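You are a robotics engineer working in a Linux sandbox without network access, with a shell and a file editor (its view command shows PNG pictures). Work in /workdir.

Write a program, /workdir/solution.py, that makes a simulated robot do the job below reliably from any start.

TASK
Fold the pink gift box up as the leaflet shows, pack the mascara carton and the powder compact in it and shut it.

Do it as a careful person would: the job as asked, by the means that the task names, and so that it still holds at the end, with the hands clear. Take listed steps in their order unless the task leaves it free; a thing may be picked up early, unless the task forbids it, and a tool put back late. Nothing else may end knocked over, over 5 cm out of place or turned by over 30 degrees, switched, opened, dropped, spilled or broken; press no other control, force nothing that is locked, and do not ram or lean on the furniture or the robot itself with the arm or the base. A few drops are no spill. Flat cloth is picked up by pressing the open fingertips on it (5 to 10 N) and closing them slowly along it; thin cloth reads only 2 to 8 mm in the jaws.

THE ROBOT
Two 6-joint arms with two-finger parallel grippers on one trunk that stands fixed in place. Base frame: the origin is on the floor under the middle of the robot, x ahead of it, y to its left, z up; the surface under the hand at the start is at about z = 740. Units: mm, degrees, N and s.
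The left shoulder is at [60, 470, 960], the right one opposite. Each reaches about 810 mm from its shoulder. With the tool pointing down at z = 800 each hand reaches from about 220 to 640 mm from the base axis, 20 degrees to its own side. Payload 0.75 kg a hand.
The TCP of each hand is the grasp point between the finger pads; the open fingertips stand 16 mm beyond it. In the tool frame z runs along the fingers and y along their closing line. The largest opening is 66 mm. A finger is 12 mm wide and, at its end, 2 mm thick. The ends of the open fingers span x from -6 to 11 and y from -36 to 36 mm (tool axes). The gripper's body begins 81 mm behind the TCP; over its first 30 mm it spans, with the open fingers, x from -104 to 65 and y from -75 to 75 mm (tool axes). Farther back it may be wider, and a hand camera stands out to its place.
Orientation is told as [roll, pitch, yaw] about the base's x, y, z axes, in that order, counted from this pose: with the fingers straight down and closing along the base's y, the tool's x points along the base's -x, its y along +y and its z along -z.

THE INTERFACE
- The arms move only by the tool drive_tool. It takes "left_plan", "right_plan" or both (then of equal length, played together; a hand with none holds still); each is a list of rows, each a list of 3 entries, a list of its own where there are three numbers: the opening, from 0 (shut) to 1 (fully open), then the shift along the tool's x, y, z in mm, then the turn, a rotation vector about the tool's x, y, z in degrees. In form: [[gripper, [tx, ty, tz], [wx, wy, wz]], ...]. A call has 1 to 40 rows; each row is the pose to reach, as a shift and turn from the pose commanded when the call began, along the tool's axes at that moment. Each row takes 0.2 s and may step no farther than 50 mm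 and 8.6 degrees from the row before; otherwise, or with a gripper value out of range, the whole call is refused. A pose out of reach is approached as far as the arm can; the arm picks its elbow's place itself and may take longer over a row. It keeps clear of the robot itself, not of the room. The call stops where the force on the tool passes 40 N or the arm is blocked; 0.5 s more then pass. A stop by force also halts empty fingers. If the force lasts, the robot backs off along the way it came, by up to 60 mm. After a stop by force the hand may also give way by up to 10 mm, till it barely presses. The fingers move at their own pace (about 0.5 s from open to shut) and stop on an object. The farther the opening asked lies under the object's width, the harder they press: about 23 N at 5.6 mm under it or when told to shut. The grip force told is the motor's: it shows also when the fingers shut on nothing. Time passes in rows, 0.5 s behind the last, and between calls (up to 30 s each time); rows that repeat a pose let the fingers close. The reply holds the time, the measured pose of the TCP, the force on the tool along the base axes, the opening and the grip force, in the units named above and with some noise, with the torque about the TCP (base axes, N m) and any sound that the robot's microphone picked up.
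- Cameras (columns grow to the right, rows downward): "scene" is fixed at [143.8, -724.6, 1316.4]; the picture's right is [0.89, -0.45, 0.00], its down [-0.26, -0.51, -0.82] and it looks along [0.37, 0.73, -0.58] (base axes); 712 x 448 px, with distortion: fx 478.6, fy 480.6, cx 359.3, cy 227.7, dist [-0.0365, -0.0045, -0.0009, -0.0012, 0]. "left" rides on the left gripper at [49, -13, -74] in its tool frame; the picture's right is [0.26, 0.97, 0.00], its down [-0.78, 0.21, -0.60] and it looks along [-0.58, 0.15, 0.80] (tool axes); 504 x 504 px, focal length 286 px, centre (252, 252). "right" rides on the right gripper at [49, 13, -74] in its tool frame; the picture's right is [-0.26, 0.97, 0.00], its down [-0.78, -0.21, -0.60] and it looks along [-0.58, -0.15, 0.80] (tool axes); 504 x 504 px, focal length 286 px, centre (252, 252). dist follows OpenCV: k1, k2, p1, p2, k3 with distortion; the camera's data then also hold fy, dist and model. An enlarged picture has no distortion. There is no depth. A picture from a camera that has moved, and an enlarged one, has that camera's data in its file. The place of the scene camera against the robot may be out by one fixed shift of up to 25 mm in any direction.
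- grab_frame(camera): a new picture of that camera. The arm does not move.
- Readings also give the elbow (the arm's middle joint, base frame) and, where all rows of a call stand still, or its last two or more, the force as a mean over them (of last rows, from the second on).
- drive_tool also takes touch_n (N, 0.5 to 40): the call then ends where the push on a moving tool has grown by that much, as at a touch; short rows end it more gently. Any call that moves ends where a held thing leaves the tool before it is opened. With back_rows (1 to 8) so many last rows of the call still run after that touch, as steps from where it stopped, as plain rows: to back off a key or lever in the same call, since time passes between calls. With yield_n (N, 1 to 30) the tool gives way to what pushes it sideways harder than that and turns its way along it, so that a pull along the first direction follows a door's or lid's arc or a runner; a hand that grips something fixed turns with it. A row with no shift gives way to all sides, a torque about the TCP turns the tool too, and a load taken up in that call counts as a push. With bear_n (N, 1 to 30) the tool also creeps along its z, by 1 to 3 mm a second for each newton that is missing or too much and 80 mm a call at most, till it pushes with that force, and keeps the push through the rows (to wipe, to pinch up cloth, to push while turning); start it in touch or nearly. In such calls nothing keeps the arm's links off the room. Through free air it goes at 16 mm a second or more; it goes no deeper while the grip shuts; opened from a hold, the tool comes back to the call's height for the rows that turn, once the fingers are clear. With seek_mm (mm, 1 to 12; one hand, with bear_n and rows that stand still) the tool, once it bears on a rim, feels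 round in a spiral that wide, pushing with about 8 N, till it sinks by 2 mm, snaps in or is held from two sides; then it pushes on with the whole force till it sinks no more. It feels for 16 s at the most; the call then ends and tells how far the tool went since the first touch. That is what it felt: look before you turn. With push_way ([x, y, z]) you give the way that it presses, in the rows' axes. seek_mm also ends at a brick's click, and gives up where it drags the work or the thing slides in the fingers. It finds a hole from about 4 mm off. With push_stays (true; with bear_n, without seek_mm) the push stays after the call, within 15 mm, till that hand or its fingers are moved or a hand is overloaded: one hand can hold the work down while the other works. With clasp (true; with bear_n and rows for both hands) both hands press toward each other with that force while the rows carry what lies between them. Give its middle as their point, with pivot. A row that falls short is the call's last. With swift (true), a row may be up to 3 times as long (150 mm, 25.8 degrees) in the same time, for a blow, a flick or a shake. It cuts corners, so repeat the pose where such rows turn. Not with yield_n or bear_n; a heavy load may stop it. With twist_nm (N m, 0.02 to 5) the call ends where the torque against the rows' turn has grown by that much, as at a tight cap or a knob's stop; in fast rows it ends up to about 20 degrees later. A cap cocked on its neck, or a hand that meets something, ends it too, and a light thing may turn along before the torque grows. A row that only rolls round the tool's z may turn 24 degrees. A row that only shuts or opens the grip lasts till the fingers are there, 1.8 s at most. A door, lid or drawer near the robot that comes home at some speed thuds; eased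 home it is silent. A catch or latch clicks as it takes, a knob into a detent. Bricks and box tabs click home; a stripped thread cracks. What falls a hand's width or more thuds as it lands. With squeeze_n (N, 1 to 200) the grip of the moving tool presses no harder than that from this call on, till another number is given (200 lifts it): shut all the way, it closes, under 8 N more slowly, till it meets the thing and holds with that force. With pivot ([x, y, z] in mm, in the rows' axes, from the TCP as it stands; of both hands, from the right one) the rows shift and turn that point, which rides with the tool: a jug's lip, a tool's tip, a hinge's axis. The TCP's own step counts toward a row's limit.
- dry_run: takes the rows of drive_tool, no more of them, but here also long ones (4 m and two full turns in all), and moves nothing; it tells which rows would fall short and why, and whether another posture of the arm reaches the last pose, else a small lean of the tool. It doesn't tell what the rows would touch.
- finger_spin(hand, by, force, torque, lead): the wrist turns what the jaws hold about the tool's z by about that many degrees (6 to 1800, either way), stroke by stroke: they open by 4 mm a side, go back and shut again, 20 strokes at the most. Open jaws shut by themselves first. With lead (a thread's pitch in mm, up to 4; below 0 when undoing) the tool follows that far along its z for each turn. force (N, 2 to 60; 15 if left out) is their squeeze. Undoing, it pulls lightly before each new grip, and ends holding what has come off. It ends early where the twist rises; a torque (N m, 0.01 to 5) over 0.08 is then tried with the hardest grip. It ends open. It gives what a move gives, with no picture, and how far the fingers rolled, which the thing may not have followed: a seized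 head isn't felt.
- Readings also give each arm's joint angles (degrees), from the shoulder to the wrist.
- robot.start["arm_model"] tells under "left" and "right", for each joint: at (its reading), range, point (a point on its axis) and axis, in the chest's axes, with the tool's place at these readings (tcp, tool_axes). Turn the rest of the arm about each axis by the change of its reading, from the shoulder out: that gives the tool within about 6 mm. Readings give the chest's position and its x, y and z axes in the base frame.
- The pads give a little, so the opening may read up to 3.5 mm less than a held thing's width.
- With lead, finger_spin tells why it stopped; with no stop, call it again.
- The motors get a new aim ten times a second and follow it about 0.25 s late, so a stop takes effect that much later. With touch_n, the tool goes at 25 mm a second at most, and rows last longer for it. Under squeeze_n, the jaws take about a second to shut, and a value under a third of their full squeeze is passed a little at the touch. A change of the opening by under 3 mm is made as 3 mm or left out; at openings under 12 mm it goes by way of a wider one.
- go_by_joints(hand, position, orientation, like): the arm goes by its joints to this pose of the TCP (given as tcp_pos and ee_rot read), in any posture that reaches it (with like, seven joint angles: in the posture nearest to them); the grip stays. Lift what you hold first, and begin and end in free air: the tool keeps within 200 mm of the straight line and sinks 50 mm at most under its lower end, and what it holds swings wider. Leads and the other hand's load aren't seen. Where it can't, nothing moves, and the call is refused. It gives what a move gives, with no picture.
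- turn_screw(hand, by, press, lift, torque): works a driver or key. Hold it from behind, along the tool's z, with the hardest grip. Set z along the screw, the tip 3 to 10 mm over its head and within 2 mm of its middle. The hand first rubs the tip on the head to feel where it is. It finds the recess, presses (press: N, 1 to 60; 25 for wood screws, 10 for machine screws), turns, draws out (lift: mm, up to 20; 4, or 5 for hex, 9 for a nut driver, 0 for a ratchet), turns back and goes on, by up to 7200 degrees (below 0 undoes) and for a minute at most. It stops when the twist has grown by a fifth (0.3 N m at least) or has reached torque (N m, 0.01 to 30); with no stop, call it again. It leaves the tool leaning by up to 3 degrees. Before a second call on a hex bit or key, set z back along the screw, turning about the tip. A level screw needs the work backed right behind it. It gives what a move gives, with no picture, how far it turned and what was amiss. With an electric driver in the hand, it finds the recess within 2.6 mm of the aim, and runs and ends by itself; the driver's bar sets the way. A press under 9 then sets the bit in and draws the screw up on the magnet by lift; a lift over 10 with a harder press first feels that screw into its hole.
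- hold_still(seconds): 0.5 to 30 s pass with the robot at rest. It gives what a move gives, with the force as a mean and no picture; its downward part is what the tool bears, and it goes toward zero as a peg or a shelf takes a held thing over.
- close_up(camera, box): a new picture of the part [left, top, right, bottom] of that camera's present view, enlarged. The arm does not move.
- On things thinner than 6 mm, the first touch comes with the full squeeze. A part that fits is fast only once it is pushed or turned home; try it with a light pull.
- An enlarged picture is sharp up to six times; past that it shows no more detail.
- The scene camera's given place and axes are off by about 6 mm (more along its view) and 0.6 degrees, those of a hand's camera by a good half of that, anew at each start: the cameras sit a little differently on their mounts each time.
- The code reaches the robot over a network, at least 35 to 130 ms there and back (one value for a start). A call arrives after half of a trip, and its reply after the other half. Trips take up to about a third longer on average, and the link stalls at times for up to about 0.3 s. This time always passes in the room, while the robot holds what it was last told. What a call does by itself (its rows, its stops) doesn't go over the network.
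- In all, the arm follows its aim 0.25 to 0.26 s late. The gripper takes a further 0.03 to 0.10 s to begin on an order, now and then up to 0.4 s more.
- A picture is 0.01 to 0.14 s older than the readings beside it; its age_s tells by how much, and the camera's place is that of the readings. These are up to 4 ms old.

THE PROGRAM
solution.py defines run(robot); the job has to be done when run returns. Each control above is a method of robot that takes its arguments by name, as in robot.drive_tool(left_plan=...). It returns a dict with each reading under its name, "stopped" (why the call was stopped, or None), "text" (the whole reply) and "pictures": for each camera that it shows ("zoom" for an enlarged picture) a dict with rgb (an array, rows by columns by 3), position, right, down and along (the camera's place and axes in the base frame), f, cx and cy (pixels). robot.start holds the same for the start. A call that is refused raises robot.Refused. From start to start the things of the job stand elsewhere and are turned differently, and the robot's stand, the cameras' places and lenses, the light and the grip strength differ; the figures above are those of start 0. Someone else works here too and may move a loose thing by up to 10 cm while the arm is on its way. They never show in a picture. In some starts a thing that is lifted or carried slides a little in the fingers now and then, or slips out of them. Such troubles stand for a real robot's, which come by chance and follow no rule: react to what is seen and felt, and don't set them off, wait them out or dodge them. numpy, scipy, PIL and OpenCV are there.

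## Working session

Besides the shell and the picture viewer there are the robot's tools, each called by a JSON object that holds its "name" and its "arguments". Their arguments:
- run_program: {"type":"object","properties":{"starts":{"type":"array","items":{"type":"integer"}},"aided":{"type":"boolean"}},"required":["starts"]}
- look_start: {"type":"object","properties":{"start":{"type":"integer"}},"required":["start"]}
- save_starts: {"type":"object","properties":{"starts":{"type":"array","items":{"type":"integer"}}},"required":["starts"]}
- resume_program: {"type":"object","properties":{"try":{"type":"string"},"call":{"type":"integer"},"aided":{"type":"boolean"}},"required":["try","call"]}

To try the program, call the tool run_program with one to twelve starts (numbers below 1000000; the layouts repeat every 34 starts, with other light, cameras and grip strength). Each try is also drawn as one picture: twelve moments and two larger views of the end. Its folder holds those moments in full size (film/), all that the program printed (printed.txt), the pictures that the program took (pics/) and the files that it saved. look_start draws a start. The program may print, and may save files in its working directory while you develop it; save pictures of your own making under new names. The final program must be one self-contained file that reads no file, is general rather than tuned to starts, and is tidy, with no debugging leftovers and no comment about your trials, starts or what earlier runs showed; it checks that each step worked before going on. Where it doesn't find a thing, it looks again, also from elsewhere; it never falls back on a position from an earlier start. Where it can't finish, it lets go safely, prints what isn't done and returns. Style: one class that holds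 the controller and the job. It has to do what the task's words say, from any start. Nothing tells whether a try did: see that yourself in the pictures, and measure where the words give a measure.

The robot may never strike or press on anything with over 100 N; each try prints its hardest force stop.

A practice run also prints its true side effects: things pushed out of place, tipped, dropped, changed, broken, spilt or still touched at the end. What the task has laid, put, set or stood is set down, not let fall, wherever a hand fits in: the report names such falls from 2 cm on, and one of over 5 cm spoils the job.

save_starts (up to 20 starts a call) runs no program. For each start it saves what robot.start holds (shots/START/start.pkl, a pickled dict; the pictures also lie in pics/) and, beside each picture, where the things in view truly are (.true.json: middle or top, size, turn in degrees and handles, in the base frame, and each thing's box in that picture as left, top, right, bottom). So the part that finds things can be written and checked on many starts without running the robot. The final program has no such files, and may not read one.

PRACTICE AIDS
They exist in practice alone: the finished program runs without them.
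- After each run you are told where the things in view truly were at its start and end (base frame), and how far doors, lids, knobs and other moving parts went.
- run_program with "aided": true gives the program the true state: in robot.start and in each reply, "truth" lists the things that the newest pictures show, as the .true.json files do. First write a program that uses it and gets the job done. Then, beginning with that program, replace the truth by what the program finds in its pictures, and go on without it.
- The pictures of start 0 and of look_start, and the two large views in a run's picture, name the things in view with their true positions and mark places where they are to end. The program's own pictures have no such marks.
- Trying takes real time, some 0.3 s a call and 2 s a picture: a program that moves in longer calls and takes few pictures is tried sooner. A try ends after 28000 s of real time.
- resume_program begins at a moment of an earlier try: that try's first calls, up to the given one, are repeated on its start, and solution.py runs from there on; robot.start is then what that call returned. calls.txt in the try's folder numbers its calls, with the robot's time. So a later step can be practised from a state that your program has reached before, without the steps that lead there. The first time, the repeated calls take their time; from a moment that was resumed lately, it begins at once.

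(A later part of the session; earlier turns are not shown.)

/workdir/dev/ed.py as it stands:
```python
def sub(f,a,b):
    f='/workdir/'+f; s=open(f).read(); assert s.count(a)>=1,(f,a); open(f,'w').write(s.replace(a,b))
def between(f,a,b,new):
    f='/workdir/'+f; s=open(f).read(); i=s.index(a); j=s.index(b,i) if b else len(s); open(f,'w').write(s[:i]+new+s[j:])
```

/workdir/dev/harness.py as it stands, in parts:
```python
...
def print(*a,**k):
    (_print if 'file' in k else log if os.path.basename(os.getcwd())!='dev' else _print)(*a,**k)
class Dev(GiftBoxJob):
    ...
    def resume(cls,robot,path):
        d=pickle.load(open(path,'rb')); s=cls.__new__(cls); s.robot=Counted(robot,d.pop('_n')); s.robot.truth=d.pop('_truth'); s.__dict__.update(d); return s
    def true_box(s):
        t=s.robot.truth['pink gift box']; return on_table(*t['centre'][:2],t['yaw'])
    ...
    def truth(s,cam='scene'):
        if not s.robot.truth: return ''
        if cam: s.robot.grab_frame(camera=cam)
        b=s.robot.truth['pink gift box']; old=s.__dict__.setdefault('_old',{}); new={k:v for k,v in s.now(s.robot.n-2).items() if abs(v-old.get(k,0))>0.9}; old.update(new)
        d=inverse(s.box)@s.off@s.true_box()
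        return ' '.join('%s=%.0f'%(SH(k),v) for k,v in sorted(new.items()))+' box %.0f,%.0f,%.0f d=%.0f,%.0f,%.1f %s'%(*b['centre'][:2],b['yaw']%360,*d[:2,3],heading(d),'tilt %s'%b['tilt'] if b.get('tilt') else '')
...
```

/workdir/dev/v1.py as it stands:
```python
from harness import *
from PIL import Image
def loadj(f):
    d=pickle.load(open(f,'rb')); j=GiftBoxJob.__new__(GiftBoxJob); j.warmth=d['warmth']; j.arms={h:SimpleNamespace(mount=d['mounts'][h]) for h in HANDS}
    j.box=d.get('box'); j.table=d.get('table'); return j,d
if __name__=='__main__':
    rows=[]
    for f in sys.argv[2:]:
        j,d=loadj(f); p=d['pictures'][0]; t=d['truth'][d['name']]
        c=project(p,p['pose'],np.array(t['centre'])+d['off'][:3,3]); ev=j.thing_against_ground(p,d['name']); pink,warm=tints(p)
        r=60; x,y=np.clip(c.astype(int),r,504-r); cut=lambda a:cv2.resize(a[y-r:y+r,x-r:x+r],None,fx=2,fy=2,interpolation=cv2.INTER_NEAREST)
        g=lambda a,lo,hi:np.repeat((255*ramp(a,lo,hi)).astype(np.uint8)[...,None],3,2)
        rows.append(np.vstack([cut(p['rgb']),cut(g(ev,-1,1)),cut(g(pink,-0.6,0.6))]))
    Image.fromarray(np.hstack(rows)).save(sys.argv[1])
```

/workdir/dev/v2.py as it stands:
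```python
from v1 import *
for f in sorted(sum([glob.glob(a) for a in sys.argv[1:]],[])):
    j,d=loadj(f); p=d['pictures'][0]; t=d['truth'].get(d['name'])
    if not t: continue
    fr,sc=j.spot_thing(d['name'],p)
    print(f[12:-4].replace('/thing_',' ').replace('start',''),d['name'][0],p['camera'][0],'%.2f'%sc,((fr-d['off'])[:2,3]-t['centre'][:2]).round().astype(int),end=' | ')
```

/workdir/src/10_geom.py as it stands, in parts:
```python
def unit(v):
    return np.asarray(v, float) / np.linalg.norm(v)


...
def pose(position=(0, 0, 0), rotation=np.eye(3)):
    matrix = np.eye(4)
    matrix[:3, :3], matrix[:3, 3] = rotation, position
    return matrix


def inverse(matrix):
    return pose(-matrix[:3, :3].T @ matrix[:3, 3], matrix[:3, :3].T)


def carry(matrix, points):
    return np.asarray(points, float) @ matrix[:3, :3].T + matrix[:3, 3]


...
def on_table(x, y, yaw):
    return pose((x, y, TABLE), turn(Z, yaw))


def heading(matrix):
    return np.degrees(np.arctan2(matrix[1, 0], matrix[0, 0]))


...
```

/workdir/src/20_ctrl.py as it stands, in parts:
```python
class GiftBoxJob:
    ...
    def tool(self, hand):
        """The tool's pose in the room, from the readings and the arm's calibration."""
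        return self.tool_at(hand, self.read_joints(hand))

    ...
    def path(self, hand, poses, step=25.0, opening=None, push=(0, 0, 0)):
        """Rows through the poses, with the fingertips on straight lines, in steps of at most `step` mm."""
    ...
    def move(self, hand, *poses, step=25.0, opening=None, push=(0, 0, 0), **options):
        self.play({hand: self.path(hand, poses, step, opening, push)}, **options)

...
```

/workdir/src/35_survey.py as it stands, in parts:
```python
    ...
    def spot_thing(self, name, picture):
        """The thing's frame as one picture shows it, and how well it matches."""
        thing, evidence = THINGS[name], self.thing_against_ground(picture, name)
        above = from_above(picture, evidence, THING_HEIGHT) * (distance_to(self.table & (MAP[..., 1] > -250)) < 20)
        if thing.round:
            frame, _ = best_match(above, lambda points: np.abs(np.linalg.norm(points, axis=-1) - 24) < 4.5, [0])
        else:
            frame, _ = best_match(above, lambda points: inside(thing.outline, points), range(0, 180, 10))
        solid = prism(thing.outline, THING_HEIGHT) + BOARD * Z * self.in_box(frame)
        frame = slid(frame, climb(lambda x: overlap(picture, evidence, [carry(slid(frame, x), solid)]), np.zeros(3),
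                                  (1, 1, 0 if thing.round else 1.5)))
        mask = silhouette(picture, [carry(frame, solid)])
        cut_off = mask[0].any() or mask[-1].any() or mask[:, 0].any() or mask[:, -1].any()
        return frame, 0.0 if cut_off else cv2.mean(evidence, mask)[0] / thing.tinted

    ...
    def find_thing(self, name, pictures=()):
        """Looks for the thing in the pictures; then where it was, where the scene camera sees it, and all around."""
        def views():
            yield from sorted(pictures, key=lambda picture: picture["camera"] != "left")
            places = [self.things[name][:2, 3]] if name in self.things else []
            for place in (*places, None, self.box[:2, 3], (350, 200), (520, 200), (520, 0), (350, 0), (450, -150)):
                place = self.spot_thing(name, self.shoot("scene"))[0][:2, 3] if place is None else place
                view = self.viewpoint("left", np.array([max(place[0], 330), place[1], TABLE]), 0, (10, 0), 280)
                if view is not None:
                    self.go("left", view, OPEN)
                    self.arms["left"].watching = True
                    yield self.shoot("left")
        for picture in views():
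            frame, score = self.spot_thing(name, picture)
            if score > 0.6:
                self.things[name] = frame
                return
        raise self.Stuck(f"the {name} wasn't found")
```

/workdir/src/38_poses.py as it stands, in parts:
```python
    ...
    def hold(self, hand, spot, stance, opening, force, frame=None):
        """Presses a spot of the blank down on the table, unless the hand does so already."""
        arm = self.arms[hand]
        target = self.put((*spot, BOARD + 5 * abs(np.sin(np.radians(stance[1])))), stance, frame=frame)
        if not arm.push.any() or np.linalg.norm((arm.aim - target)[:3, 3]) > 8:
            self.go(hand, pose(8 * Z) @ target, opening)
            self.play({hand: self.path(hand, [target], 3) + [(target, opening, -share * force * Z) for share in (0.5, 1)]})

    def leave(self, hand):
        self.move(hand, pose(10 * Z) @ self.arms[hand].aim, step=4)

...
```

```bash
cd /workdir && python3 - <<'EOF'
import sys; sys.path.insert(0,'dev')
from ed import *
sub('src/35_survey.py',"cv2.mean(evidence, mask)[0] / thing.tinted","cv2.mean(np.maximum(evidence, 0), mask)[0] / thing.tinted")
EOF
cd dev; python3 v2.py '../runs/039*/thing_*'
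```

```text
12 0031 p l 0.00 [-1 -1] | 12 0033 p l 0.77 [0 0] | 12 0034 p s 0.52 [ 5 -6] | 12 0036 p l 0.76 [ 0 -1] | 12 0038 p l 0.00 [174 -72] | 12 0040 p l 0.81 [-1  3] | 12 0043 p l 0.77 [0 0] | 12 0055 p l 0.78 [0 0] | 15 0031 p l 0.87 [ 2 -2] | 15 0033 m l 0.95 [-1 -1] | 15 0036 m l 0.91 [ 0 -1] | 15 0048 m l 0.91 [ 0 -1] | 15 0050 p l 0.85 [1 0] | 15 0053 p l 0.90 [ 1 -1] | 15 0065 p l 0.86 [ 1 -1] | 22 0031 p l 0.78 [0 1] | 23 0031 p l 0.00 [-3  0] | 23 0033 p l 0.85 [-4 -1] | 23 0036 p l 0.86 [-3 -2] | 23 0048 p l 0.86 [-3 -1] | 26 0031 p l 0.00 [ 0 -1] | 26 0033 m l 0.95 [-2 -1] | 26 0036 m l 1.00 [-3 -1] | 26 0048 m l 0.98 [-3  0] | 26 0050 p l 0.88 [-2 -1] | 26 0053 p l 0.58 [-1 -3] | 26 0056 p l 0.88 [-1 -2] | 26 0059 p l 0.56 [-1 -3] | 26 0062 p l 0.88 [-2 -2] | 26 0065 p l 0.51 [-1 -2] | 26 0068 p l 0.89 [-1 -1] | 26 0071 p l 0.53 [-1 -2] | 26 0074 p l 0.88 [-2 -1] | 26 0077 p l 0.65 [-1 -2] | 26 0080 p l 0.88 [-2 -2] | 26 0083 p l 0.60 [-1 -3] | 31 0031 p l 1.01 [1 1] | 
```

```bash
cd /workdir && sed -i 's/score > 0.6:/score > 0.5:/' src/35_survey.py && grep -n "score >" src/*.py
```

```text
src/35_survey.py:139:            if score > 0.5:
```

{"name": "run_program", "arguments": {"starts": [22,26,12,31,23], "aided": true}}

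```text
start 22: the program ran to its end; ended at 741 s after 424 calls; force stops 0; side effects: none; picture: runs/040_start22/film.png
truly, at the start (base frame, mm): pink gift box middle [246.0, 44.0, 741.0], turned -173.0 degrees; mascara carton middle [479.0, 247.0, 749.0], turned 98.0 degrees; pink gift box inside top [246.0, 43.0, 743.0], turned -173.0 degrees; powder compact middle [334.0, 294.0, 749.0], turned -16.0 degrees; pink gift box back wall middle [257.0, -49.0, 741.0], turned to -0.0 degrees (shut 90.0, open 0.0); pink gift box left side middle [354.0, 57.0, 741.0], turned to -0.0 degrees (shut 90.0, open 0.0); pink gift box left back ear middle [365.0, -35.0, 741.0], turned to 0.0 degrees (shut 90.0, open 0.0); pink gift box front wall middle [235.0, 138.0, 741.0], turned to -0.0 degrees (shut 90.0, open 0.0); pink gift box left front ear middle [343.0, 149.0, 741.0], turned to -0.0 degrees (shut 90.0, open 0.0); pink gift box lid middle [267.0, -138.0, 741.0], turned to -0.0 degrees (shut 90.0, open 0.0); pink gift box right back ear middle [149.0, -60.0, 741.0], turned to 0.0 degrees (shut 90.0, open 0.0); pink gift box wall top middle [231.0, 169.0, 741.0], turned to -0.0 degrees (shut 90.0, open 0.0); pink gift box left lid wing middle [364.0, -129.0, 741.0], turned to 0.0 degrees (shut 90.0, open 0.0); yellow square bead middle [356.0, 460.0, 752.0], turned -90.0 degrees; pink square bead middle [406.0, 460.0, 752.0], turned -90.0 degrees; charm ring middle [406.0, 510.0, 762.0], turned -90.0 degrees
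truly, at the end (base frame, mm): pink gift box middle [388.0, 101.0, 742.0], turned -178.0 degrees; mascara carton middle [479.0, 247.0, 749.0], turned 98.0 degrees; pink gift box inside top [388.0, 99.0, 743.0], turned -178.0 degrees; powder compact middle [334.0, 294.0, 749.0], turned -16.0 degrees; pink gift box right back ear middle [330.0, 32.0, 775.0], turned to 82.5 degrees (shut 90.0, open 0.0); pink gift box left back ear middle [450.0, 34.0, 775.0], turned to 79.5 degrees (shut 90.0, open 0.0); pink gift box back wall middle [391.0, 7.0, 742.0], turned to -0.2 degrees (shut 90.0, open 0.0); pink gift box right lid wing middle [296.0, -88.0, 742.0], turned to 0.1 degrees (shut 90.0, open 0.0); pink gift box lid middle [393.0, -82.0, 742.0], turned to 0.1 degrees (shut 90.0, open 0.0); pink gift box right side middle [300.0, 99.0, 769.0], turned to 76.9 degrees (shut 90.0, open 0.0); pink gift box inner wall middle [385.0, 207.0, 797.0], turned to 56.7 degrees (shut 90.0, open 0.0); pink gift box wall top middle [384.0, 218.0, 770.0], turned to 34.8 degrees (shut 90.0, open 0.0); pink gift box lid flap middle [396.0, -166.0, 742.0], turned to 1.0 degrees (shut 90.0, open 0.0); pink gift box right front ear middle [327.0, 164.0, 775.0], turned to 87.5 degrees (shut 90.0, open 0.0); pink gift box left lid wing middle [491.0, -82.0, 742.0], turned to 0.1 degrees (shut 90.0, open 0.0); pink gift box left side middle [476.0, 104.0, 768.0], turned to 75.8 degrees (shut 90.0, open 0.0)
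truly, parts that move: pink gift box back wall turns from 90 (shut) to 0 (open) degrees: -0 at the start, -0.8 to 1.6 on the way, -0.2 at the end; pink gift box left side turns from 90 (shut) to 0 (open) degrees: -0 at the start, -0 to 132 on the way, 75.8 at the end; pink gift box left back ear turns from 90 (shut) to 0 (open) degrees: 0 at the start, 0 to 149.9 on the way, 79.5 at the end; pink gift box front wall turns from 90 (shut) to 0 (open) degrees: -0 at the start, -0 to 90.3 on the way, 27.3 at the end; pink gift box left front ear turns from 90 (shut) to 0 (open) degrees: -0 at the start, -0 to 152.8 on the way, 89.4 at the end; pink gift box lid turns from 90 (shut) to 0 (open) degrees: -0 at the start, -0 to 0.3 on the way, 0.1 at the end; pink gift box right back ear turns from 90 (shut) to 0 (open) degrees: 0 at the start, 0 to 148.7 on the way, 82.5 at the end; pink gift box wall top turns from 90 (shut) to 0 (open) degrees: -0 at the start, -0 to 70.6 on the way, 34.8 at the end
FAILED Stuck("the tray isn't in its place")

start 26: the program ran to its end; ended at 781 s after 426 calls; force stops 0; side effects: none; picture: runs/040_start26/film.png
truly, at the start (base frame, mm): pink gift box middle [402.0, -263.0, 741.0], turned 160.0 degrees; mascara carton middle [445.0, 82.0, 749.0], turned 180.0 degrees; pink gift box inside top [401.0, -264.0, 743.0], turned 160.0 degrees; powder compact middle [297.0, 9.0, 749.0], turned 60.0 degrees; pink gift box left back ear middle [473.0, -386.0, 741.0], turned to 0.0 degrees (shut 90.0, open 0.0); pink gift box left side middle [505.0, -299.0, 741.0], turned to -0.0 degrees (shut 90.0, open 0.0); pink gift box back wall middle [370.0, -351.0, 741.0], turned to -0.0 degrees (shut 90.0, open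 0.0); pink gift box left lid wing middle [431.0, -471.0, 741.0], turned to 0.0 degrees (shut 90.0, open 0.0); pink gift box lid middle [340.0, -435.0, 741.0], turned to -0.0 degrees (shut 90.0, open 0.0); pink gift box left front ear middle [536.0, -212.0, 741.0], turned to -0.0 degrees (shut 90.0, open 0.0); gift box leaflet middle [706.0, -289.0, 873.0], turned -74.0 degrees; pink gift box front wall middle [434.0, -174.0, 741.0], turned to -0.0 degrees (shut 90.0, open 0.0); pink gift box right back ear middle [268.0, -313.0, 741.0], turned to 0.0 degrees (shut 90.0, open 0.0); pink gift box right side middle [299.0, -226.0, 741.0], turned to -0.0 degrees (shut 90.0, open 0.0); pink gift box wall top middle [444.0, -145.0, 741.0], turned to -0.0 degrees (shut 90.0, open 0.0); pink gift box right lid wing middle [247.0, -405.0, 741.0], turned to 0.0 degrees (shut 90.0, open 0.0)
truly, at the end (base frame, mm): pink gift box middle [390.0, 70.0, 742.0], turned 180.0 degrees; mascara carton middle [551.0, 97.0, 749.0], turned -165.0 degrees; pink gift box inside top [390.0, 68.0, 743.0], turned 180.0 degrees; powder compact middle [617.0, 130.0, 749.0], turned -120.0 degrees; pink gift box right back ear middle [331.0, 3.0, 774.0], turned to 82.3 degrees (shut 90.0, open 0.0); pink gift box left back ear middle [449.0, 2.0, 775.0], turned to 81.8 degrees (shut 90.0, open 0.0); pink gift box right side middle [303.0, 70.0, 769.0], turned to 78.2 degrees (shut 90.0, open 0.0); pink gift box back wall middle [390.0, -25.0, 742.0], turned to -0.1 degrees (shut 90.0, open 0.0); pink gift box lid middle [389.0, -114.0, 742.0], turned to 0.0 degrees (shut 90.0, open 0.0); pink gift box right lid wing middle [292.0, -116.0, 742.0], turned to 0.1 degrees (shut 90.0, open 0.0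); pink gift box inner wall middle [391.0, 191.0, 790.0], turned to 46.7 degrees (shut 90.0, open 0.0); pink gift box right front ear middle [331.0, 141.0, 774.0], turned to 73.8 degrees (shut 90.0, open 0.0); pink gift box left side middle [478.0, 69.0, 768.0], turned to 77.0 degrees (shut 90.0, open 0.0); teal round bead middle [356.0, 310.0, 753.0], turned -90.0 degrees; gold flat bead middle [356.0, 260.0, 750.0], turned -90.0 degrees; pink gift box left front ear middle [450.0, 133.0, 775.0], turned to 88.7 degrees (shut 90.0, open 0.0)
truly, parts that move: pink gift box left back ear turns from 90 (shut) to 0 (open) degrees: 0 at the start, 0 to 148.4 on the way, 81.8 at the end; pink gift box left side turns from 90 (shut) to 0 (open) degrees: -0 at the start, -0 to 132.2 on the way, 77 at the end; pink gift box back wall turns from 90 (shut) to 0 (open) degrees: -0 at the start, -1.3 to 1.7 on the way, -0.1 at the end; pink gift box left lid wing turns from 90 (shut) to 0 (open) degrees: 0 at the start, 0 to 0.1 on the way, 0.1 at the end; pink gift box lid turns from 90 (shut) to 0 (open) degrees: -0 at the start, -0.1 to 0.1 on the way, 0 at the end; pink gift box left front ear turns from 90 (shut) to 0 (open) degrees: -0 at the start, -0 to 153.1 on the way, 88.7 at the end; pink gift box front wall turns from 90 (shut) to 0 (open) degrees: -0 at the start, -0 to 90.1 on the way, 17.5 at the end; pink gift box right back ear turns from 90 (shut) to 0 (open) degrees: 0 at the start, -0.1 to 148.6 on the way, 82.3 at the end
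FAILED Stuck("the tray isn't in its place")

start 12: the program ran to its end; ended at 1128 s after 569 calls; force stops 0; side effects: none; picture: runs/040_start12/film.png
truly, at the start (base frame, mm): pink gift box middle [432.0, -116.0, 741.0], turned -14.0 degrees; mascara carton middle [589.0, 249.0, 749.0], turned -123.0 degrees; pink gift box inside top [432.0, -115.0, 743.0], turned -14.0 degrees; powder compact middle [307.0, 116.0, 749.0], turned 120.0 degrees; pink gift box front wall middle [409.0, -208.0, 741.0], turned to -0.0 degrees (shut 90.0, open 0.0); pink gift box wall top middle [401.0, -238.0, 741.0], turned to -0.0 degrees (shut 90.0, open 0.0); pink gift box left side middle [326.0, -90.0, 741.0], turned to -0.0 degrees (shut 90.0, open 0.0); pink gift box left front ear middle [303.0, -180.0, 741.0], turned to -0.0 degrees (shut 90.0, open 0.0); pink gift box inner wall middle [394.0, -267.0, 741.0], turned to -0.0 degrees (shut 90.0, open 0.0); pink gift box back wall middle [454.0, -25.0, 741.0], turned to -0.0 degrees (shut 90.0, open 0.0); pink gift box right side middle [538.0, -143.0, 741.0], turned to -0.0 degrees (shut 90.0, open 0.0); pink gift box right front ear middle [515.0, -233.0, 741.0], turned to -0.0 degrees (shut 90.0, open 0.0); pink gift box left back ear middle [348.0, 0.0, 741.0], turned to 0.0 degrees (shut 90.0, open 0.0); pink gift box right back ear middle [560.0, -53.0, 741.0], turned to 0.0 degrees (shut 90.0, open 0.0); pink gift box lid middle [476.0, 61.0, 741.0], turned to -0.0 degrees (shut 90.0, open 0.0); pink gift box left lid wing middle [382.0, 88.0, 741.0], turned to 0.0 degrees (shut 90.0, open 0.0)
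truly, at the end (base frame, mm): pink gift box middle [391.0, -48.0, 742.0], turned 180.0 degrees; mascara carton middle [589.0, 249.0, 749.0], turned -123.0 degrees; pink gift box inside top [391.0, -49.0, 743.0], turned 180.0 degrees; powder compact middle [315.0, 228.0, 749.0], turned 115.0 degrees; pink gift box inner wall middle [392.0, 74.0, 788.0], turned to 6.1 degrees (shut 90.0, open 0.0); pink gift box right front ear middle [333.0, 17.0, 775.0], turned to 87.2 degrees (shut 90.0, open 0.0); pink gift box left front ear middle [451.0, 16.0, 775.0], turned to 88.1 degrees (shut 90.0, open 0.0); pink gift box front wall middle [392.0, 46.0, 748.0], turned to 13.3 degrees (shut 90.0, open 0.0); pink gift box wall top middle [392.0, 73.0, 758.0], turned to 69.0 degrees (shut 90.0, open 0.0); pink gift box right side middle [304.0, -47.0, 769.0], turned to 77.5 degrees (shut 90.0, open 0.0); pink gift box left side middle [479.0, -48.0, 768.0], turned to 76.9 degrees (shut 90.0, open 0.0); pink gift box right back ear middle [331.0, -117.0, 775.0], turned to 77.1 degrees (shut 90.0, open 0.0); pink gift box left back ear middle [450.0, -117.0, 775.0], turned to 78.4 degrees (shut 90.0, open 0.0); pink gift box back wall middle [390.0, -142.0, 742.0], turned to 0.0 degrees (shut 90.0, open 0.0); pink gift box lid middle [390.0, -231.0, 742.0], turned to -0.0 degrees (shut 90.0, open 0.0); pink gift box right lid wing middle [292.0, -233.0, 742.0], turned to 0.1 degrees (shut 90.0, open 0.0)
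truly, parts that move: pink gift box front wall turns from 90 (shut) to 0 (open) degrees: -0 at the start, -0 to 83.4 on the way, 13.3 at the end; pink gift box wall top turns from 90 (shut) to 0 (open) degrees: -0 at the start, -0 to 135.1 on the way, 69 at the end; pink gift box left side turns from 90 (shut) to 0 (open) degrees: -0 at the start, -0 to 131.8 on the way, 76.9 at the end; pink gift box left front ear turns from 90 (shut) to 0 (open) degrees: -0 at the start, -0 to 150.6 on the way, 88.1 at the end; pink gift box inner wall turns from 90 (shut) to 0 (open) degrees: -0 at the start, -0 to 21.1 on the way, 6.1 at the end; pink gift box back wall turns from 90 (shut) to 0 (open) degrees: -0 at the start, -0.1 to 0.2 on the way, 0 at the end; pink gift box right side turns from 90 (shut) to 0 (open) degrees: -0 at the start, -0 to 132.6 on the way, 77.5 at the end; pink gift box right front ear turns from 90 (shut) to 0 (open) degrees: -0 at the start, -0 to 149.2 on the way, 87.2 at the end
FAILED Stuck("the inner wall's tabs aren't in their slots")

start 31: the program ran to its end; ended at 535 s after 296 calls; force stops 1, the hardest at 47 N; side effects: none; picture: runs/040_start31/film.png
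truly, at the start (base frame, mm): pink gift box middle [386.0, -6.0, 741.0], turned -179.0 degrees; mascara carton middle [551.0, 197.0, 749.0], turned 11.0 degrees; pink gift box inside top [386.0, -8.0, 743.0], turned -179.0 degrees; powder compact middle [409.0, 224.0, 749.0], turned 161.0 degrees; pink gift box inner wall middle [383.0, 149.0, 741.0], turned to -0.0 degrees (shut 90.0, open 0.0); pink gift box wall top middle [383.0, 119.0, 741.0], turned to -0.0 degrees (shut 90.0, open 0.0); pink gift box front wall middle [384.0, 88.0, 741.0], turned to -0.0 degrees (shut 90.0, open 0.0); pink gift box back wall middle [388.0, -100.0, 741.0], turned to -0.0 degrees (shut 90.0, open 0.0); pink gift box right side middle [277.0, -8.0, 741.0], turned to -0.0 degrees (shut 90.0, open 0.0); pink gift box right back ear middle [279.0, -101.0, 741.0], turned to 0.0 degrees (shut 90.0, open 0.0); pink gift box right front ear middle [275.0, 84.0, 741.0], turned to -0.0 degrees (shut 90.0, open 0.0); pink gift box left front ear middle [493.0, 89.0, 741.0], turned to -0.0 degrees (shut 90.0, open 0.0); pink gift box lid middle [390.0, -189.0, 741.0], turned to -0.0 degrees (shut 90.0, open 0.0); pink gift box left side middle [495.0, -4.0, 741.0], turned to -0.0 degrees (shut 90.0, open 0.0); pink gift box left back ear middle [497.0, -96.0, 741.0], turned to 0.0 degrees (shut 90.0, open 0.0); pink gift box right lid wing middle [292.0, -194.0, 741.0], turned to 0.0 degrees (shut 90.0, open 0.0)
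truly, at the end (base frame, mm): pink gift box middle [398.0, -53.0, 742.0], turned 173.0 degrees; mascara carton middle [551.0, 197.0, 749.0], turned 11.0 degrees; pink gift box inside top [398.0, -55.0, 743.0], turned 173.0 degrees; powder compact middle [409.0, 224.0, 749.0], turned 161.0 degrees; pink gift box right back ear middle [332.0, -114.0, 774.0], turned to 80.2 degrees (shut 90.0, open 0.0); pink gift box left back ear middle [450.0, -125.0, 775.0], turned to 85.4 degrees (shut 90.0, open 0.0); pink gift box back wall middle [388.0, -147.0, 742.0], turned to 0.0 degrees (shut 90.0, open 0.0); pink gift box right side middle [312.0, -43.0, 769.0], turned to 78.0 degrees (shut 90.0, open 0.0); pink gift box lid middle [377.0, -235.0, 742.0], turned to -0.0 degrees (shut 90.0, open 0.0); pink gift box right lid wing middle [280.0, -227.0, 742.0], turned to 0.1 degrees (shut 90.0, open 0.0); pink gift box inner wall middle [408.0, 26.0, 804.0], turned to 60.7 degrees (shut 90.0, open 0.0); pink gift box left side middle [486.0, -63.0, 768.0], turned to 76.5 degrees (shut 90.0, open 0.0); pink gift box right front ear middle [348.0, 18.0, 775.0], turned to 87.6 degrees (shut 90.0, open 0.0); pink gift box left lid wing middle [474.0, -249.0, 742.0], turned to 0.1 degrees (shut 90.0, open 0.0); pink gift box lid flap middle [368.0, -319.0, 742.0], turned to 0.1 degrees (shut 90.0, open 0.0); pink gift box left front ear middle [465.0, 3.0, 775.0], turned to 89.9 degrees (shut 90.0, open 0.0)
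truly, parts that move: pink gift box inner wall turns from 90 (shut) to 0 (open) degrees: -0 at the start, -0.4 to 111.7 on the way, 60.7 at the end; pink gift box wall top turns from 90 (shut) to 0 (open) degrees: -0 at the start, -0 to 72.3 on the way, 38.8 at the end; pink gift box front wall turns from 90 (shut) to 0 (open) degrees: -0 at the start, -0 to 90.4 on the way, 48.6 at the end; pink gift box back wall turns from 90 (shut) to 0 (open) degrees: -0 at the start, -0 to 1.9 on the way, 0 at the end; pink gift box right side turns from 90 (shut) to 0 (open) degrees: -0 at the start, -0 to 133.5 on the way, 78 at the end; pink gift box right back ear turns from 90 (shut) to 0 (open) degrees: 0 at the start, 0 to 147.8 on the way, 80.2 at the end; pink gift box right front ear turns from 90 (shut) to 0 (open) degrees: -0 at the start, -0 to 150.3 on the way, 87.6 at the end; pink gift box left front ear turns from 90 (shut) to 0 (open) degrees: -0 at the start, -0 to 153.7 on the way, 89.9 at the end
FAILED Stuck("the inner wall's tabs aren't in their slots")

start 23: the program ran to its end; ended at 442 s after 217 calls; force stops 0; side effects: none; picture: runs/040_start23/film.png
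truly, at the start (base frame, mm): pink gift box middle [453.0, -105.0, 741.0], turned 124.0 degrees; mascara carton middle [627.0, 163.0, 749.0], turned -5.0 degrees; pink gift box inside top [451.0, -106.0, 743.0], turned 124.0 degrees; powder compact middle [348.0, 150.0, 749.0], turned -143.0 degrees; pink gift box left back ear middle [437.0, -247.0, 741.0], turned to 0.0 degrees (shut 90.0, open 0.0); pink gift box back wall middle [375.0, -158.0, 741.0], turned to -0.0 degrees (shut 90.0, open 0.0); pink gift box left side middle [514.0, -196.0, 741.0], turned to -0.0 degrees (shut 90.0, open 0.0); pink gift box left lid wing middle [353.0, -290.0, 741.0], turned to 0.0 degrees (shut 90.0, open 0.0); pink gift box lid middle [301.0, -207.0, 741.0], turned to -0.0 degrees (shut 90.0, open 0.0); pink gift box left front ear middle [590.0, -144.0, 741.0], turned to -0.0 degrees (shut 90.0, open 0.0); pink gift box right back ear middle [315.0, -66.0, 741.0], turned to 0.0 degrees (shut 90.0, open 0.0); pink gift box front wall middle [531.0, -52.0, 741.0], turned to -0.0 degrees (shut 90.0, open 0.0); pink gift box lid flap middle [231.0, -254.0, 741.0], turned to 0.0 degrees (shut 90.0, open 0.0); pink gift box right lid wing middle [244.0, -128.0, 741.0], turned to 0.0 degrees (shut 90.0, open 0.0); pink gift box right side middle [392.0, -14.0, 741.0], turned to -0.0 degrees (shut 90.0, open 0.0); pink gift box wall top middle [557.0, -35.0, 741.0], turned to -0.0 degrees (shut 90.0, open 0.0)
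truly, at the end (base frame, mm): pink gift box middle [414.0, -84.0, 742.0], turned 174.0 degrees; mascara carton middle [627.0, 163.0, 749.0], turned -5.0 degrees; pink gift box inside top [413.0, -85.0, 743.0], turned 174.0 degrees; powder compact middle [349.0, 224.0, 749.0], turned -173.0 degrees; pink gift box back wall middle [403.0, -177.0, 742.0], turned to -0.0 degrees (shut 90.0, open 0.0); pink gift box lid middle [393.0, -266.0, 741.0], turned to 0.0 degrees (shut 90.0, open 0.0); pink gift box right back ear middle [295.0, -163.0, 742.0], turned to 0.0 degrees (shut 90.0, open 0.0); pink gift box right lid wing middle [296.0, -258.0, 742.0], turned to 0.1 degrees (shut 90.0, open 0.0); pink gift box right side middle [305.0, -71.0, 742.0], turned to 0.0 degrees (shut 90.0, open 0.0); pink gift box lid flap middle [383.0, -349.0, 742.0], turned to 0.0 degrees (shut 90.0, open 0.0); pink gift box left lid wing middle [489.0, -280.0, 742.0], turned to 0.1 degrees (shut 90.0, open 0.0); pink gift box left back ear middle [511.0, -188.0, 742.0], turned to 0.0 degrees (shut 90.0, open 0.0); gold flat bead middle [406.0, 360.0, 750.0], turned -90.0 degrees; pink gift box left side middle [522.0, -96.0, 742.0], turned to 0.0 degrees (shut 90.0, open 0.0); teal round bead middle [406.0, 410.0, 753.0], turned -90.0 degrees; yellow square bead middle [456.0, 360.0, 752.0], turned -90.0 degrees
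truly, parts that move: pink gift box left back ear turns from 90 (shut) to 0 (open) degrees: 0 at the start, 0 to 0 on the way, 0 at the end; pink gift box back wall turns from 90 (shut) to 0 (open) degrees: -0 at the start, -0 to -0 on the way, -0 at the end; pink gift box left side turns from 90 (shut) to 0 (open) degrees: -0 at the start, -0 to -0 on the way, 0 at the end; pink gift box left lid wing turns from 90 (shut) to 0 (open) degrees: 0 at the start, 0 to 0.1 on the way, 0.1 at the end; pink gift box lid turns from 90 (shut) to 0 (open) degrees: -0 at the start, -0 to -0 on the way, 0 at the end; pink gift box left front ear turns from 90 (shut) to 0 (open) degrees: -0 at the start, -0 to -0 on the way, 0 at the end; pink gift box right back ear turns from 90 (shut) to 0 (open) degrees: 0 at the start, 0 to 0 on the way, 0 at the end; pink gift box front wall turns from 90 (shut) to 0 (open) degrees: -0 at the start, -0 to -0 on the way, 0 at the end
FAILED Stuck("the box isn't in its place")
```

```bash
cd /workdir; grep -v '^ \|^Trace\|mascara\|powder' runs/040_start22/log.txt | cut -c1-190
```

```text
calibrated 12 0.3275544007148521
off [-0.5  0. ] -0.3 [array([-0.2, -0.2, -0.1,  0.9,  0.5,  1.6]), array([-0.6,  0.2,  0.1,  1.4,  0. ,  2.2])]
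== mark mapped call 31 t 44.6 real 38
drag {'l': (-55, -40), 'r': (-55, 160)} 246,44,187 > 385,-80,180
45 see r  |  box 370,-65,182 d=-1,-1,0.2 
drag {'l': (0, -40), 'r': (0, 160)} 368,-66,182 > 385,-80,180
59 see r  |  box 382,-76,181 d=-1,-1,0.6 
calibrated 12 0.33448023691259193
off [-1.1 -0.4] -0.5 [array([-0.2, -0.3, -0.1,  0.9,  0.4,  1.6]), array([-0.6, -0. ,  0.3,  1.3, -0. ,  2.2])]
== mark lay_out call 89 t 154.5 real 124
102 see r fs~12 | fs=12 box 380,-76,179 d=-0,-0,-0.5 
106 r over tip -18,50,41 err -3,0,6 F -9,-6,1 w 66 | fs=132 box 379,-76,179 d=1,-0,-0.5 
113 see r fs~78 | fs=76 box 378,-76,179 d=1,-0,0.3 
drag {'l': (0, -40), 'r': (0, 160)} 378,-76,179 > 400,-80,180
128 see r  |  box 396,-79,180 d=-1,1,0.4 
drag {'l': (0, -40), 'r': (0, 160)} 394,-79,180 > 400,-80,180
142 see r  |  box 397,-79,180 d=-0,0,0.4 
156 see r ns~0 |  box 397,-79,180 d=-0,1,0.0 
167 see r ns~2 |  box 398,-78,181 d=0,0,0.6 
178 see r ns~0 |  box 399,-78,181 d=-1,0,0.2 
189 see r ns~1 |  box 401,-77,182 d=-0,-0,0.0 
200 see r ns~0 |  box 402,-77,183 d=0,0,0.2 
211 see r ns~4 |  box 405,-76,184 d=-0,1,0.0 
222 see r ns~2 |  box 405,-76,184 d=0,1,-0.4 
233 see r ns~23 | ns=12 box 409,-75,186 d=-2,3,-0.6 
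237 r over tip 19,49,40 err 1,-1,2 F 7,5,4 w 66 | ns=132 box 409,-75,186 d=-2,3,-0.6 
244 see r ns~82 | ns=77 box 409,-75,187 d=-2,0,0.0 
== mark fold_sides call 244 t 384.2 real 374
drag {'l': (0, -40), 'r': (0, 160)} 406,-75,187 > 388,-40,180
259 see r  |  box 394,-45,182 d=0,1,-0.2 
drag {'l': (0, -40), 'r': (0, 160)} 393,-45,182 > 388,-40,180
273 see r  |  box 389,-42,181 d=-0,1,0.2 
280 r over tip -62,25,30 err 1,1,1 F 7,7,2 w 0 | fbe=149 fs=70 box 389,-42,181 d=-0,1,0.2 
287 see r fbe~90 fs~73 | fbe=88 box 389,-42,181 d=1,-0,0.4 
290 r over tip 61,25,29 err -1,1,-0 F -2,-0,2 w 0 | nbe=148 ns=69 box 389,-42,181 d=1,-0,0.4 
297 see r nbe~91 ns~71 | nbe=87 box 388,-42,181 d=0,0,0.0 
306 l over tip -64,-26,33 err 1,-1,1 F 11,-10,3 w 0 | ffe=153 box 386,-39,181 d=2,-3,0.0 
313 see l ffe~86 fs~71 | ffe=89 box 386,-39,181 d=-0,0,-0.2 
316 l over tip 63,-25,33 err -1,-0,1 F 3,-7,3 w 0 | nfe=150 box 386,-39,181 d=-0,0,-0.2 
323 see l nfe~89 ns~71 | nfe=88 box 386,-39,181 d=-1,1,-0.2 
== mark fold_ears call 323 t 569.8 real 551
334 see l wt~15 | iw=4 wt=10 box 386,-40,181 d=2,4,-0.2 
338 l wall up tip -1,-46,57 err -1,-4,-0 F 6,-11,3 w 50 | fw=85 iw=6 wt=13 box 386,-40,181 d=2,4,-0.2 
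344 see l fw~48 wt~12 | fw=46 box 386,-40,181 d=-1,-0,-0.2 
== mark wall call 344 t 603.3 real 586
350 r pressed tip 0,39,37 err 0,4,-0 F 1,2,24 w 22 | fbe=82 fs=91 nbe=81 nfe=88 ns=92 box 385,-41,181 d=1,1,-0.2 
356 l over tip -3,-42,43 err -3,2,8 F -1,-1,8 w 57 | fw=90 iw=27 nfe=90 wt=69 box 385,-41,181 d=1,1,-0.2 
STOP 358 stopped in row 11 (left hand): the held thing left the tool; the commanded pose is now the measured one
359 l down tip -1,-56,17 err -1,0,2 F -2,2,4 w 24 | iw=91 wt=71 box 385,-41,181 d=1,1,-0.2 
361 l pinch tip 1,-60,15 err 1,-3,-9 F -2,2,-8 w 8 | bw=1 fbe=86 iw=112 nbe=85 wt=68 box 386,-44,181 d=-0,4,-0.2 tilt 1
373 see r nbe~78 fbe~37 | bw=0 fbe=80 fs=77 iw=62 nbe=83 ns=77 box 383,-41,180 d=-7,1,-2.0 
== mark rolled call 373 t 645.9 real 633
377 l top tip -1,-53,68 err -1,4,9 F -2,3,29 w 0 | ffe=91 fw=52 iw=73 wt=37 box 383,-41,180 d=0,0,0.0 
== mark fold_front call 380 t 661.0 real 647
391 see r  | ffe=90 fw=40 iw=62 nfe=88 wt=39 box 383,-44,179 d=0,36,1.0 
402 see r  | fs=75 flap=1 ns=75 box 388,103,181 d=1,0,0.6 
413 see r  | iw=58 ns=77 wt=36 box 388,100,182 d=1,0,0.6 
424 see r  | iw=57 wt=35 box 388,101,182 d=0,1,0.6 
harness.GiftBoxJob.Stuck: the tray isn't in its place
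```

```bash
cd /workdir; grep -v '^ \|^Trace\|mascara\|powder' runs/040_start23/log.txt | cut -c1-150 | head -20
```

```text
calibrated 11 0.26238146819038904
off [-0.2  4.7] 0.8 [array([-0.6,  0.2,  0.2, -0.7,  2.3, -0.1]), array([ 1.4,  0.3, -0.4, -2.3, -1. , -2. ])]
== mark mapped call 31 t 45.0 real 37
drag {'l': (55, -40), 'r': (0, 160)} 453,-100,125 > 411,-80,170
63 see r  |  box 443,-94,150 d=0,-1,-0.5 
drag {'l': (0, -95), 'r': (0, 95)} 442,-91,151 > 400,-80,180
77 see r  |  box 435,-91,154 d=-38,-69,-19.6 
drag {'l': (0, -95), 'r': (0, 95)} 435,-86,154 > 400,-80,180
91 see r  |  box 431,-89,158 d=-1,-1,-0.6 
drag {'l': (0, -40), 'r': (0, 160)} 430,-85,159 > 400,-80,180
105 see r  |  box 428,-85,166 d=0,-2,-0.4 
drag {'l': (0, -40), 'r': (0, 160)} 427,-82,166 > 400,-80,180
119 see r  |  box 426,-85,168 d=-1,-0,-1.0 
drag {'l': (0, -40), 'r': (0, 160)} 425,-80,169 > 400,-80,180
133 see r  |  box 423,-85,169 d=-0,-1,-1.0 
drag {'l': (0, -40), 'r': (0, 160)} 423,-81,170 > 400,-80,180
147 see r  |  box 421,-84,170 d=-1,-1,-1.2 
drag {'l': (0, -40), 'r': (0, 160)} 420,-80,171 > 400,-80,180
161 see r  |  box 419,-84,171 d=-0,-1,-1.0 
drag {'l': (0, -40), 'r': (0, 160)} 418,-81,172 > 400,-80,180
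```

```bash
cd /workdir; cat > dev/tx.py <<'EOF'
import sys,re
f,a,b=sys.argv[1],int(sys.argv[2]),int(sys.argv[3]); hands=sys.argv[4] if len(sys.argv)>4 else 'lr'
T=open(f'/workdir/runs/{f}/text.txt').read()
for m in re.finditer(r'#(\d+) (\w+) (.*?)(?=\n#\d+ |\Z)',T,re.S):
    if a<=int(m[1])<=b and m[2]!='grab_frame':
        g=lambda k:(re.search(k+r': *(\[.*?\]|[-\d.]+)',m[3]) or [0,''])[1].replace(' ','')
        print(m[1],m[2][:5],g(r'\bt'),*[f"{h[0]} {g(h+'_tcp_pos')} F{g(h+'_contact_force')} w{g(h+'_width')}" for h in('left','right') if h[0] in hands])
EOF
python3 dev/tx.py 040_start23 65 75; echo; python3 dev/tx.py 040_start22 115 126;  for s in 26 12 31; do echo "--- $s"; grep -A1 '^drag' runs/040_start$s/log.txt | grep -v '^--' | paste - - | cut -c1-150; done
```

```text
65 drive 118.8 l [305.6,272.1,1018.4] F[5.9,-5.6,2.3] w65.9 r [399.6,-192.0,768.4] F[-4.5,-2.8,2.7] w0.0
66 drive 120.3 l [305.6,272.1,1018.4] F[5.9,-5.4,1.3] w65.9 r [400.5,-190.9,760.8] F[6.3,3.6,14.1] w0.0
67 drive 124.3 l [488.6,-7.5,836.9] F[-10.3,9.4,0.9] w0.0 r [400.6,-190.9,760.8] F[5.0,4.0,14.9] w0.0
68 drive 125.9 l [489.8,-8.6,772.0] F[-10.8,9.4,2.6] w0.0 r [400.6,-190.9,760.8] F[5.0,3.3,15.2] w0.0
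69 drive 127.4 l [490.0,-8.5,762.2] F[16.2,-14.9,13.6] w0.0 r [400.6,-190.9,760.8] F[5.7,4.3,13.7] w0.0
70 drive 132.6 l [406.3,21.2,762.3] F[-0.6,1.7,2.4] w0.0 r [400.1,-191.0,760.8] F[2.9,2.2,17.0] w0.0
71 drive 133.8 l [406.3,19.1,772.5] F[7.0,-5.9,-4.9] w0.0 r [401.6,-190.6,770.4] F[2.0,2.4,-4.4] w0.0
72 drive 135.7 l [404.2,18.9,869.6] F[-0.3,1.2,-4.7] w0.0 r [401.6,-190.6,770.4] F[1.8,2.1,-5.5] w0.0
73 drive 139.7 l [305.1,270.4,1017.8] F[5.4,-5.5,1.5] w65.9 r [401.6,-190.6,770.5] F[2.1,1.1,-3.7] w0.0
74 drive 141.2 l [304.5,271.7,1018.1] F[5.6,-5.5,1.7] w65.9 r [403.1,-190.0,833.5] F[-0.5,-0.3,-4.0] w0.0
75 drive 145.0 l [304.5,271.7,1018.1] F[5.9,-4.3,2.0] w65.9 r [356.8,-207.1,965.2] F[5.9,3.7,-1.0] w65.7

115 drive 205.8 l [378.4,-14.2,754.4] F[5.3,-8.3,28.0] w20.5 r [373.9,-244.9,765.9] F[-3.1,-1.0,3.2] w0.0
116 drive 207.3 l [378.4,-14.3,754.5] F[7.7,-8.7,26.6] w20.5 r [373.6,-245.1,757.1] F[5.2,4.7,11.3] w0.0
117 drive 208.9 l [377.9,-15.4,826.0] F[-1.3,0.3,-4.1] w20.5 r [373.5,-245.2,757.0] F[5.8,3.6,15.5] w0.0
118 drive 210.3 l [378.4,-24.8,827.8] F[-7.4,9.0,1.2] w0.0 r [373.5,-245.2,757.0] F[6.0,3.4,15.8] w0.0
119 drive 211.8 l [378.5,-26.6,766.2] F[-2.8,2.6,2.4] w0.0 r [373.5,-245.2,757.0] F[5.5,3.5,15.2] w0.0
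120 drive 213.4 l [377.2,-25.7,755.4] F[3.1,-3.1,15.7] w0.0 r [373.6,-245.2,757.0] F[4.8,4.6,14.5] w0.0
121 drive 215.4 l [395.1,-27.6,755.3] F[-4.5,6.3,18.5] w0.0 r [395.5,-248.6,756.8] F[1.1,-1.8,19.5] w0.0
122 drive 216.5 l [395.4,-27.7,760.7] F[-0.1,0.0,-3.7] w0.0 r [399.6,-246.9,767.4] F[5.0,2.2,-5.3] w0.0
123 drive 218.5 l [397.5,-30.5,861.7] F[-1.3,1.3,-4.3] w0.0 r [399.5,-247.0,767.4] F[3.6,1.7,-4.1] w0.0
124 drive 222.5 l [306.7,280.3,1016.4] F[5.6,-5.5,1.2] w66.0 r [399.5,-247.0,767.4] F[3.7,1.5,-5.1] w0.0
125 drive 224.0 l [306.1,281.5,1016.2] F[3.9,-5.7,0.7] w66.0 r [399.0,-247.7,829.0] F[-0.8,-1.0,-4.4] w0.0
126 drive 227.8 l [306.1,281.5,1016.2] F[5.8,-5.4,1.1] w66.0 r [351.3,-202.3,970.8] F[0.8,0.2,-3.7] w65.7
--- 26
drag {'l': (108, -95), 'r': (0, 95)} 402,-260,161 > 390,-104,177	130 see r  |  box 396,-118,174 d=-1,-2,-0.6 
drag {'l': (0, -40), 'r': (0, 160)} 395,-118,175 > 388,-80,180	144 see r  |  box 393,-85,178 d=-1,-1,-0.2 
drag {'l': (0, -40), 'r': (0, 160)} 386,-83,175 > 400,-80,180	213 see r  |  box 398,-81,177 d=-2,1,-1.2 
drag {'l': (0, -40), 'r': (0, 160)} 397,-79,179 > 388,-40,180	275 see r  |  box 393,-46,179 d=-1,0,-0.6 
--- 12
drag {'l': (0, 95), 'r': (55, -95)} 430,-116,346 > 356,-110,301	78 see r  |  box 372,-130,317 d=-2,-2,-0.8 
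drag {'l': (-55, 95), 'r': (108, -30)} 373,-129,318 > 343,-107,273	92 see r  |  box 352,-118,283 d=-0,-1,-1.1 
drag {'l': (-108, -30), 'r': (55, 95)} 351,-118,284 > 356,-90,239	106 see r  |  box 350,-102,252 d=-1,-4,-0.5 
drag {'l': (0, -40), 'r': (55, 215)} 352,-103,252 > 377,-81,207	120 see r  |  box 368,-87,220 d=-0,-1,-0.6 
drag {'l': (0, -40), 'r': (0, 160)} 367,-88,221 > 400,-80,180	134 see r  |  box 387,-86,199 d=-0,-0,0.2 
drag {'l': (0, -40), 'r': (0, 160)} 385,-86,199 > 400,-80,180	148 see r  |  box 395,-84,190 d=0,-1,0.4 
drag {'l': (0, -40), 'r': (0, 160)} 394,-85,190 > 400,-80,180	162 see r  |  box 396,-81,186 d=-0,-1,-0.4 
drag {'l': (0, -40), 'r': (0, 160)} 394,-81,186 > 400,-80,180	176 see r  |  box 397,-82,183 d=0,-0,-0.4 
drag {'l': (0, -40), 'r': (0, 160)} 395,-82,183 > 400,-80,180	190 see r  |  box 398,-81,182 d=-1,2,-0.8 
drag {'l': (0, -40), 'r': (0, 160)} 395,-79,183 > 400,-80,180	204 see r  |  box 399,-82,181 d=1,1,-0.2 
drag {'l': (0, -40), 'r': (0, 160)} 394,-81,179 > 400,-80,180	273 see r  |  box 398,-81,180 d=-1,1,0.0 
drag {'l': (0, -40), 'r': (0, 160)} 396,-79,180 > 400,-80,180	287 see r  |  box 398,-81,180 d=-1,0,0.0 
drag {'l': (0, -40), 'r': (0, 160)} 396,-80,180 > 400,-80,180	301 see r  |  box 398,-81,179 d=-1,1,-1.0 
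drag {'l': (0, -40), 'r': (0, 160)} 396,-79,180 > 400,-80,180	315 see r  |  box 398,-81,179 d=-1,1,-0.8 
drag {'l': (0, -40), 'r': (0, 160)} 395,-79,180 > 400,-80,180	329 see r  |  box 398,-81,180 d=-1,0,-0.2 
drag {'l': (0, -40), 'r': (0, 160)} 395,-80,180 > 400,-80,180	343 see r  |  box 398,-81,179 d=-0,-0,-1.0 
drag {'l': (0, -40), 'r': (0, 160)} 396,-78,181 > 388,-40,180	383 see r  |  box 394,-47,180 d=-1,2,-0.2 
--- 31
drag {'l': (0, -40), 'r': (0, 160)} 384,-3,181 > 400,-80,180	45 see r  |  box 404,-73,179 d=0,1,-0.2 
drag {'l': (0, -40), 'r': (0, 160)} 402,-70,179 > 400,-80,180	59 see r  |  box 403,-77,179 d=1,-0,-0.4 
drag {'l': (0, -40), 'r': (0, 160)} 399,-74,178 > 388,-40,180	160 see r  |  box 393,-48,179 d=0,0,0.0 
```

```bash
cd /workdir; cat > solution.py <<'EOF'
import sys; sys.path.insert(0,'/workdir/dev')
from harness import *
def run(robot):
    j=Dev.resume(robot,'/workdir/runs/040_start23/mark_mapped.pkl')
    def test(name,stance,opening,force,d,step):
        j.truth(); j.box=j.off@j.true_box(); b0=j.box.copy()
        p=carry(j.box,(0,30,0))
        j.hold('right',p[:2],stance,opening,force,on_table(0,0,0)); a=j.arms['right'].aim; t0=j.tool('right')
        j.move('right',pose((*d,0))@a,step=step,push=-force*Z+5*unit((*d,0))); t1=j.tool('right'); F=j.reply['right_contact_force']
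        j.leave('right'); j.truth(); b1=j.off@j.true_box()
        print(name,'hand',(t1-t0)[:2,3],'blank',(carry(b1,(0,30,0))-p)[:2],'%.1f'%heading(inverse(b0)@b1),F)
    test('lean closed 13 fast',(90,-26,0),0,13,(-40,0),6)
    test('lean closed 13 slow',(90,-26,0),0,13,(40,0),2)
    test('lean closed 13 y',(90,-26,0),0,13,(0,40),6)
    test('lean closed 13 -y',(90,-26,0),0,13,(0,-40),6)
    test('lean closed 6',(90,-26,0),0,6,(-40,0),6)
    test('upright closed 13',(90,0,0),0,13,(40,0),6)
    test('upright open 13',(90,0,0),66,13,(-40,0),6)
    test('lean open 13',(90,-26,0),66,13,(40,0),6)
    test('lean closed 22',(90,-26,0),0,22,(-40,0),6)
    test('roll closed 13',(90,0,25),0,13,(40,0),6)
EOF
```

```text
(no output)
```

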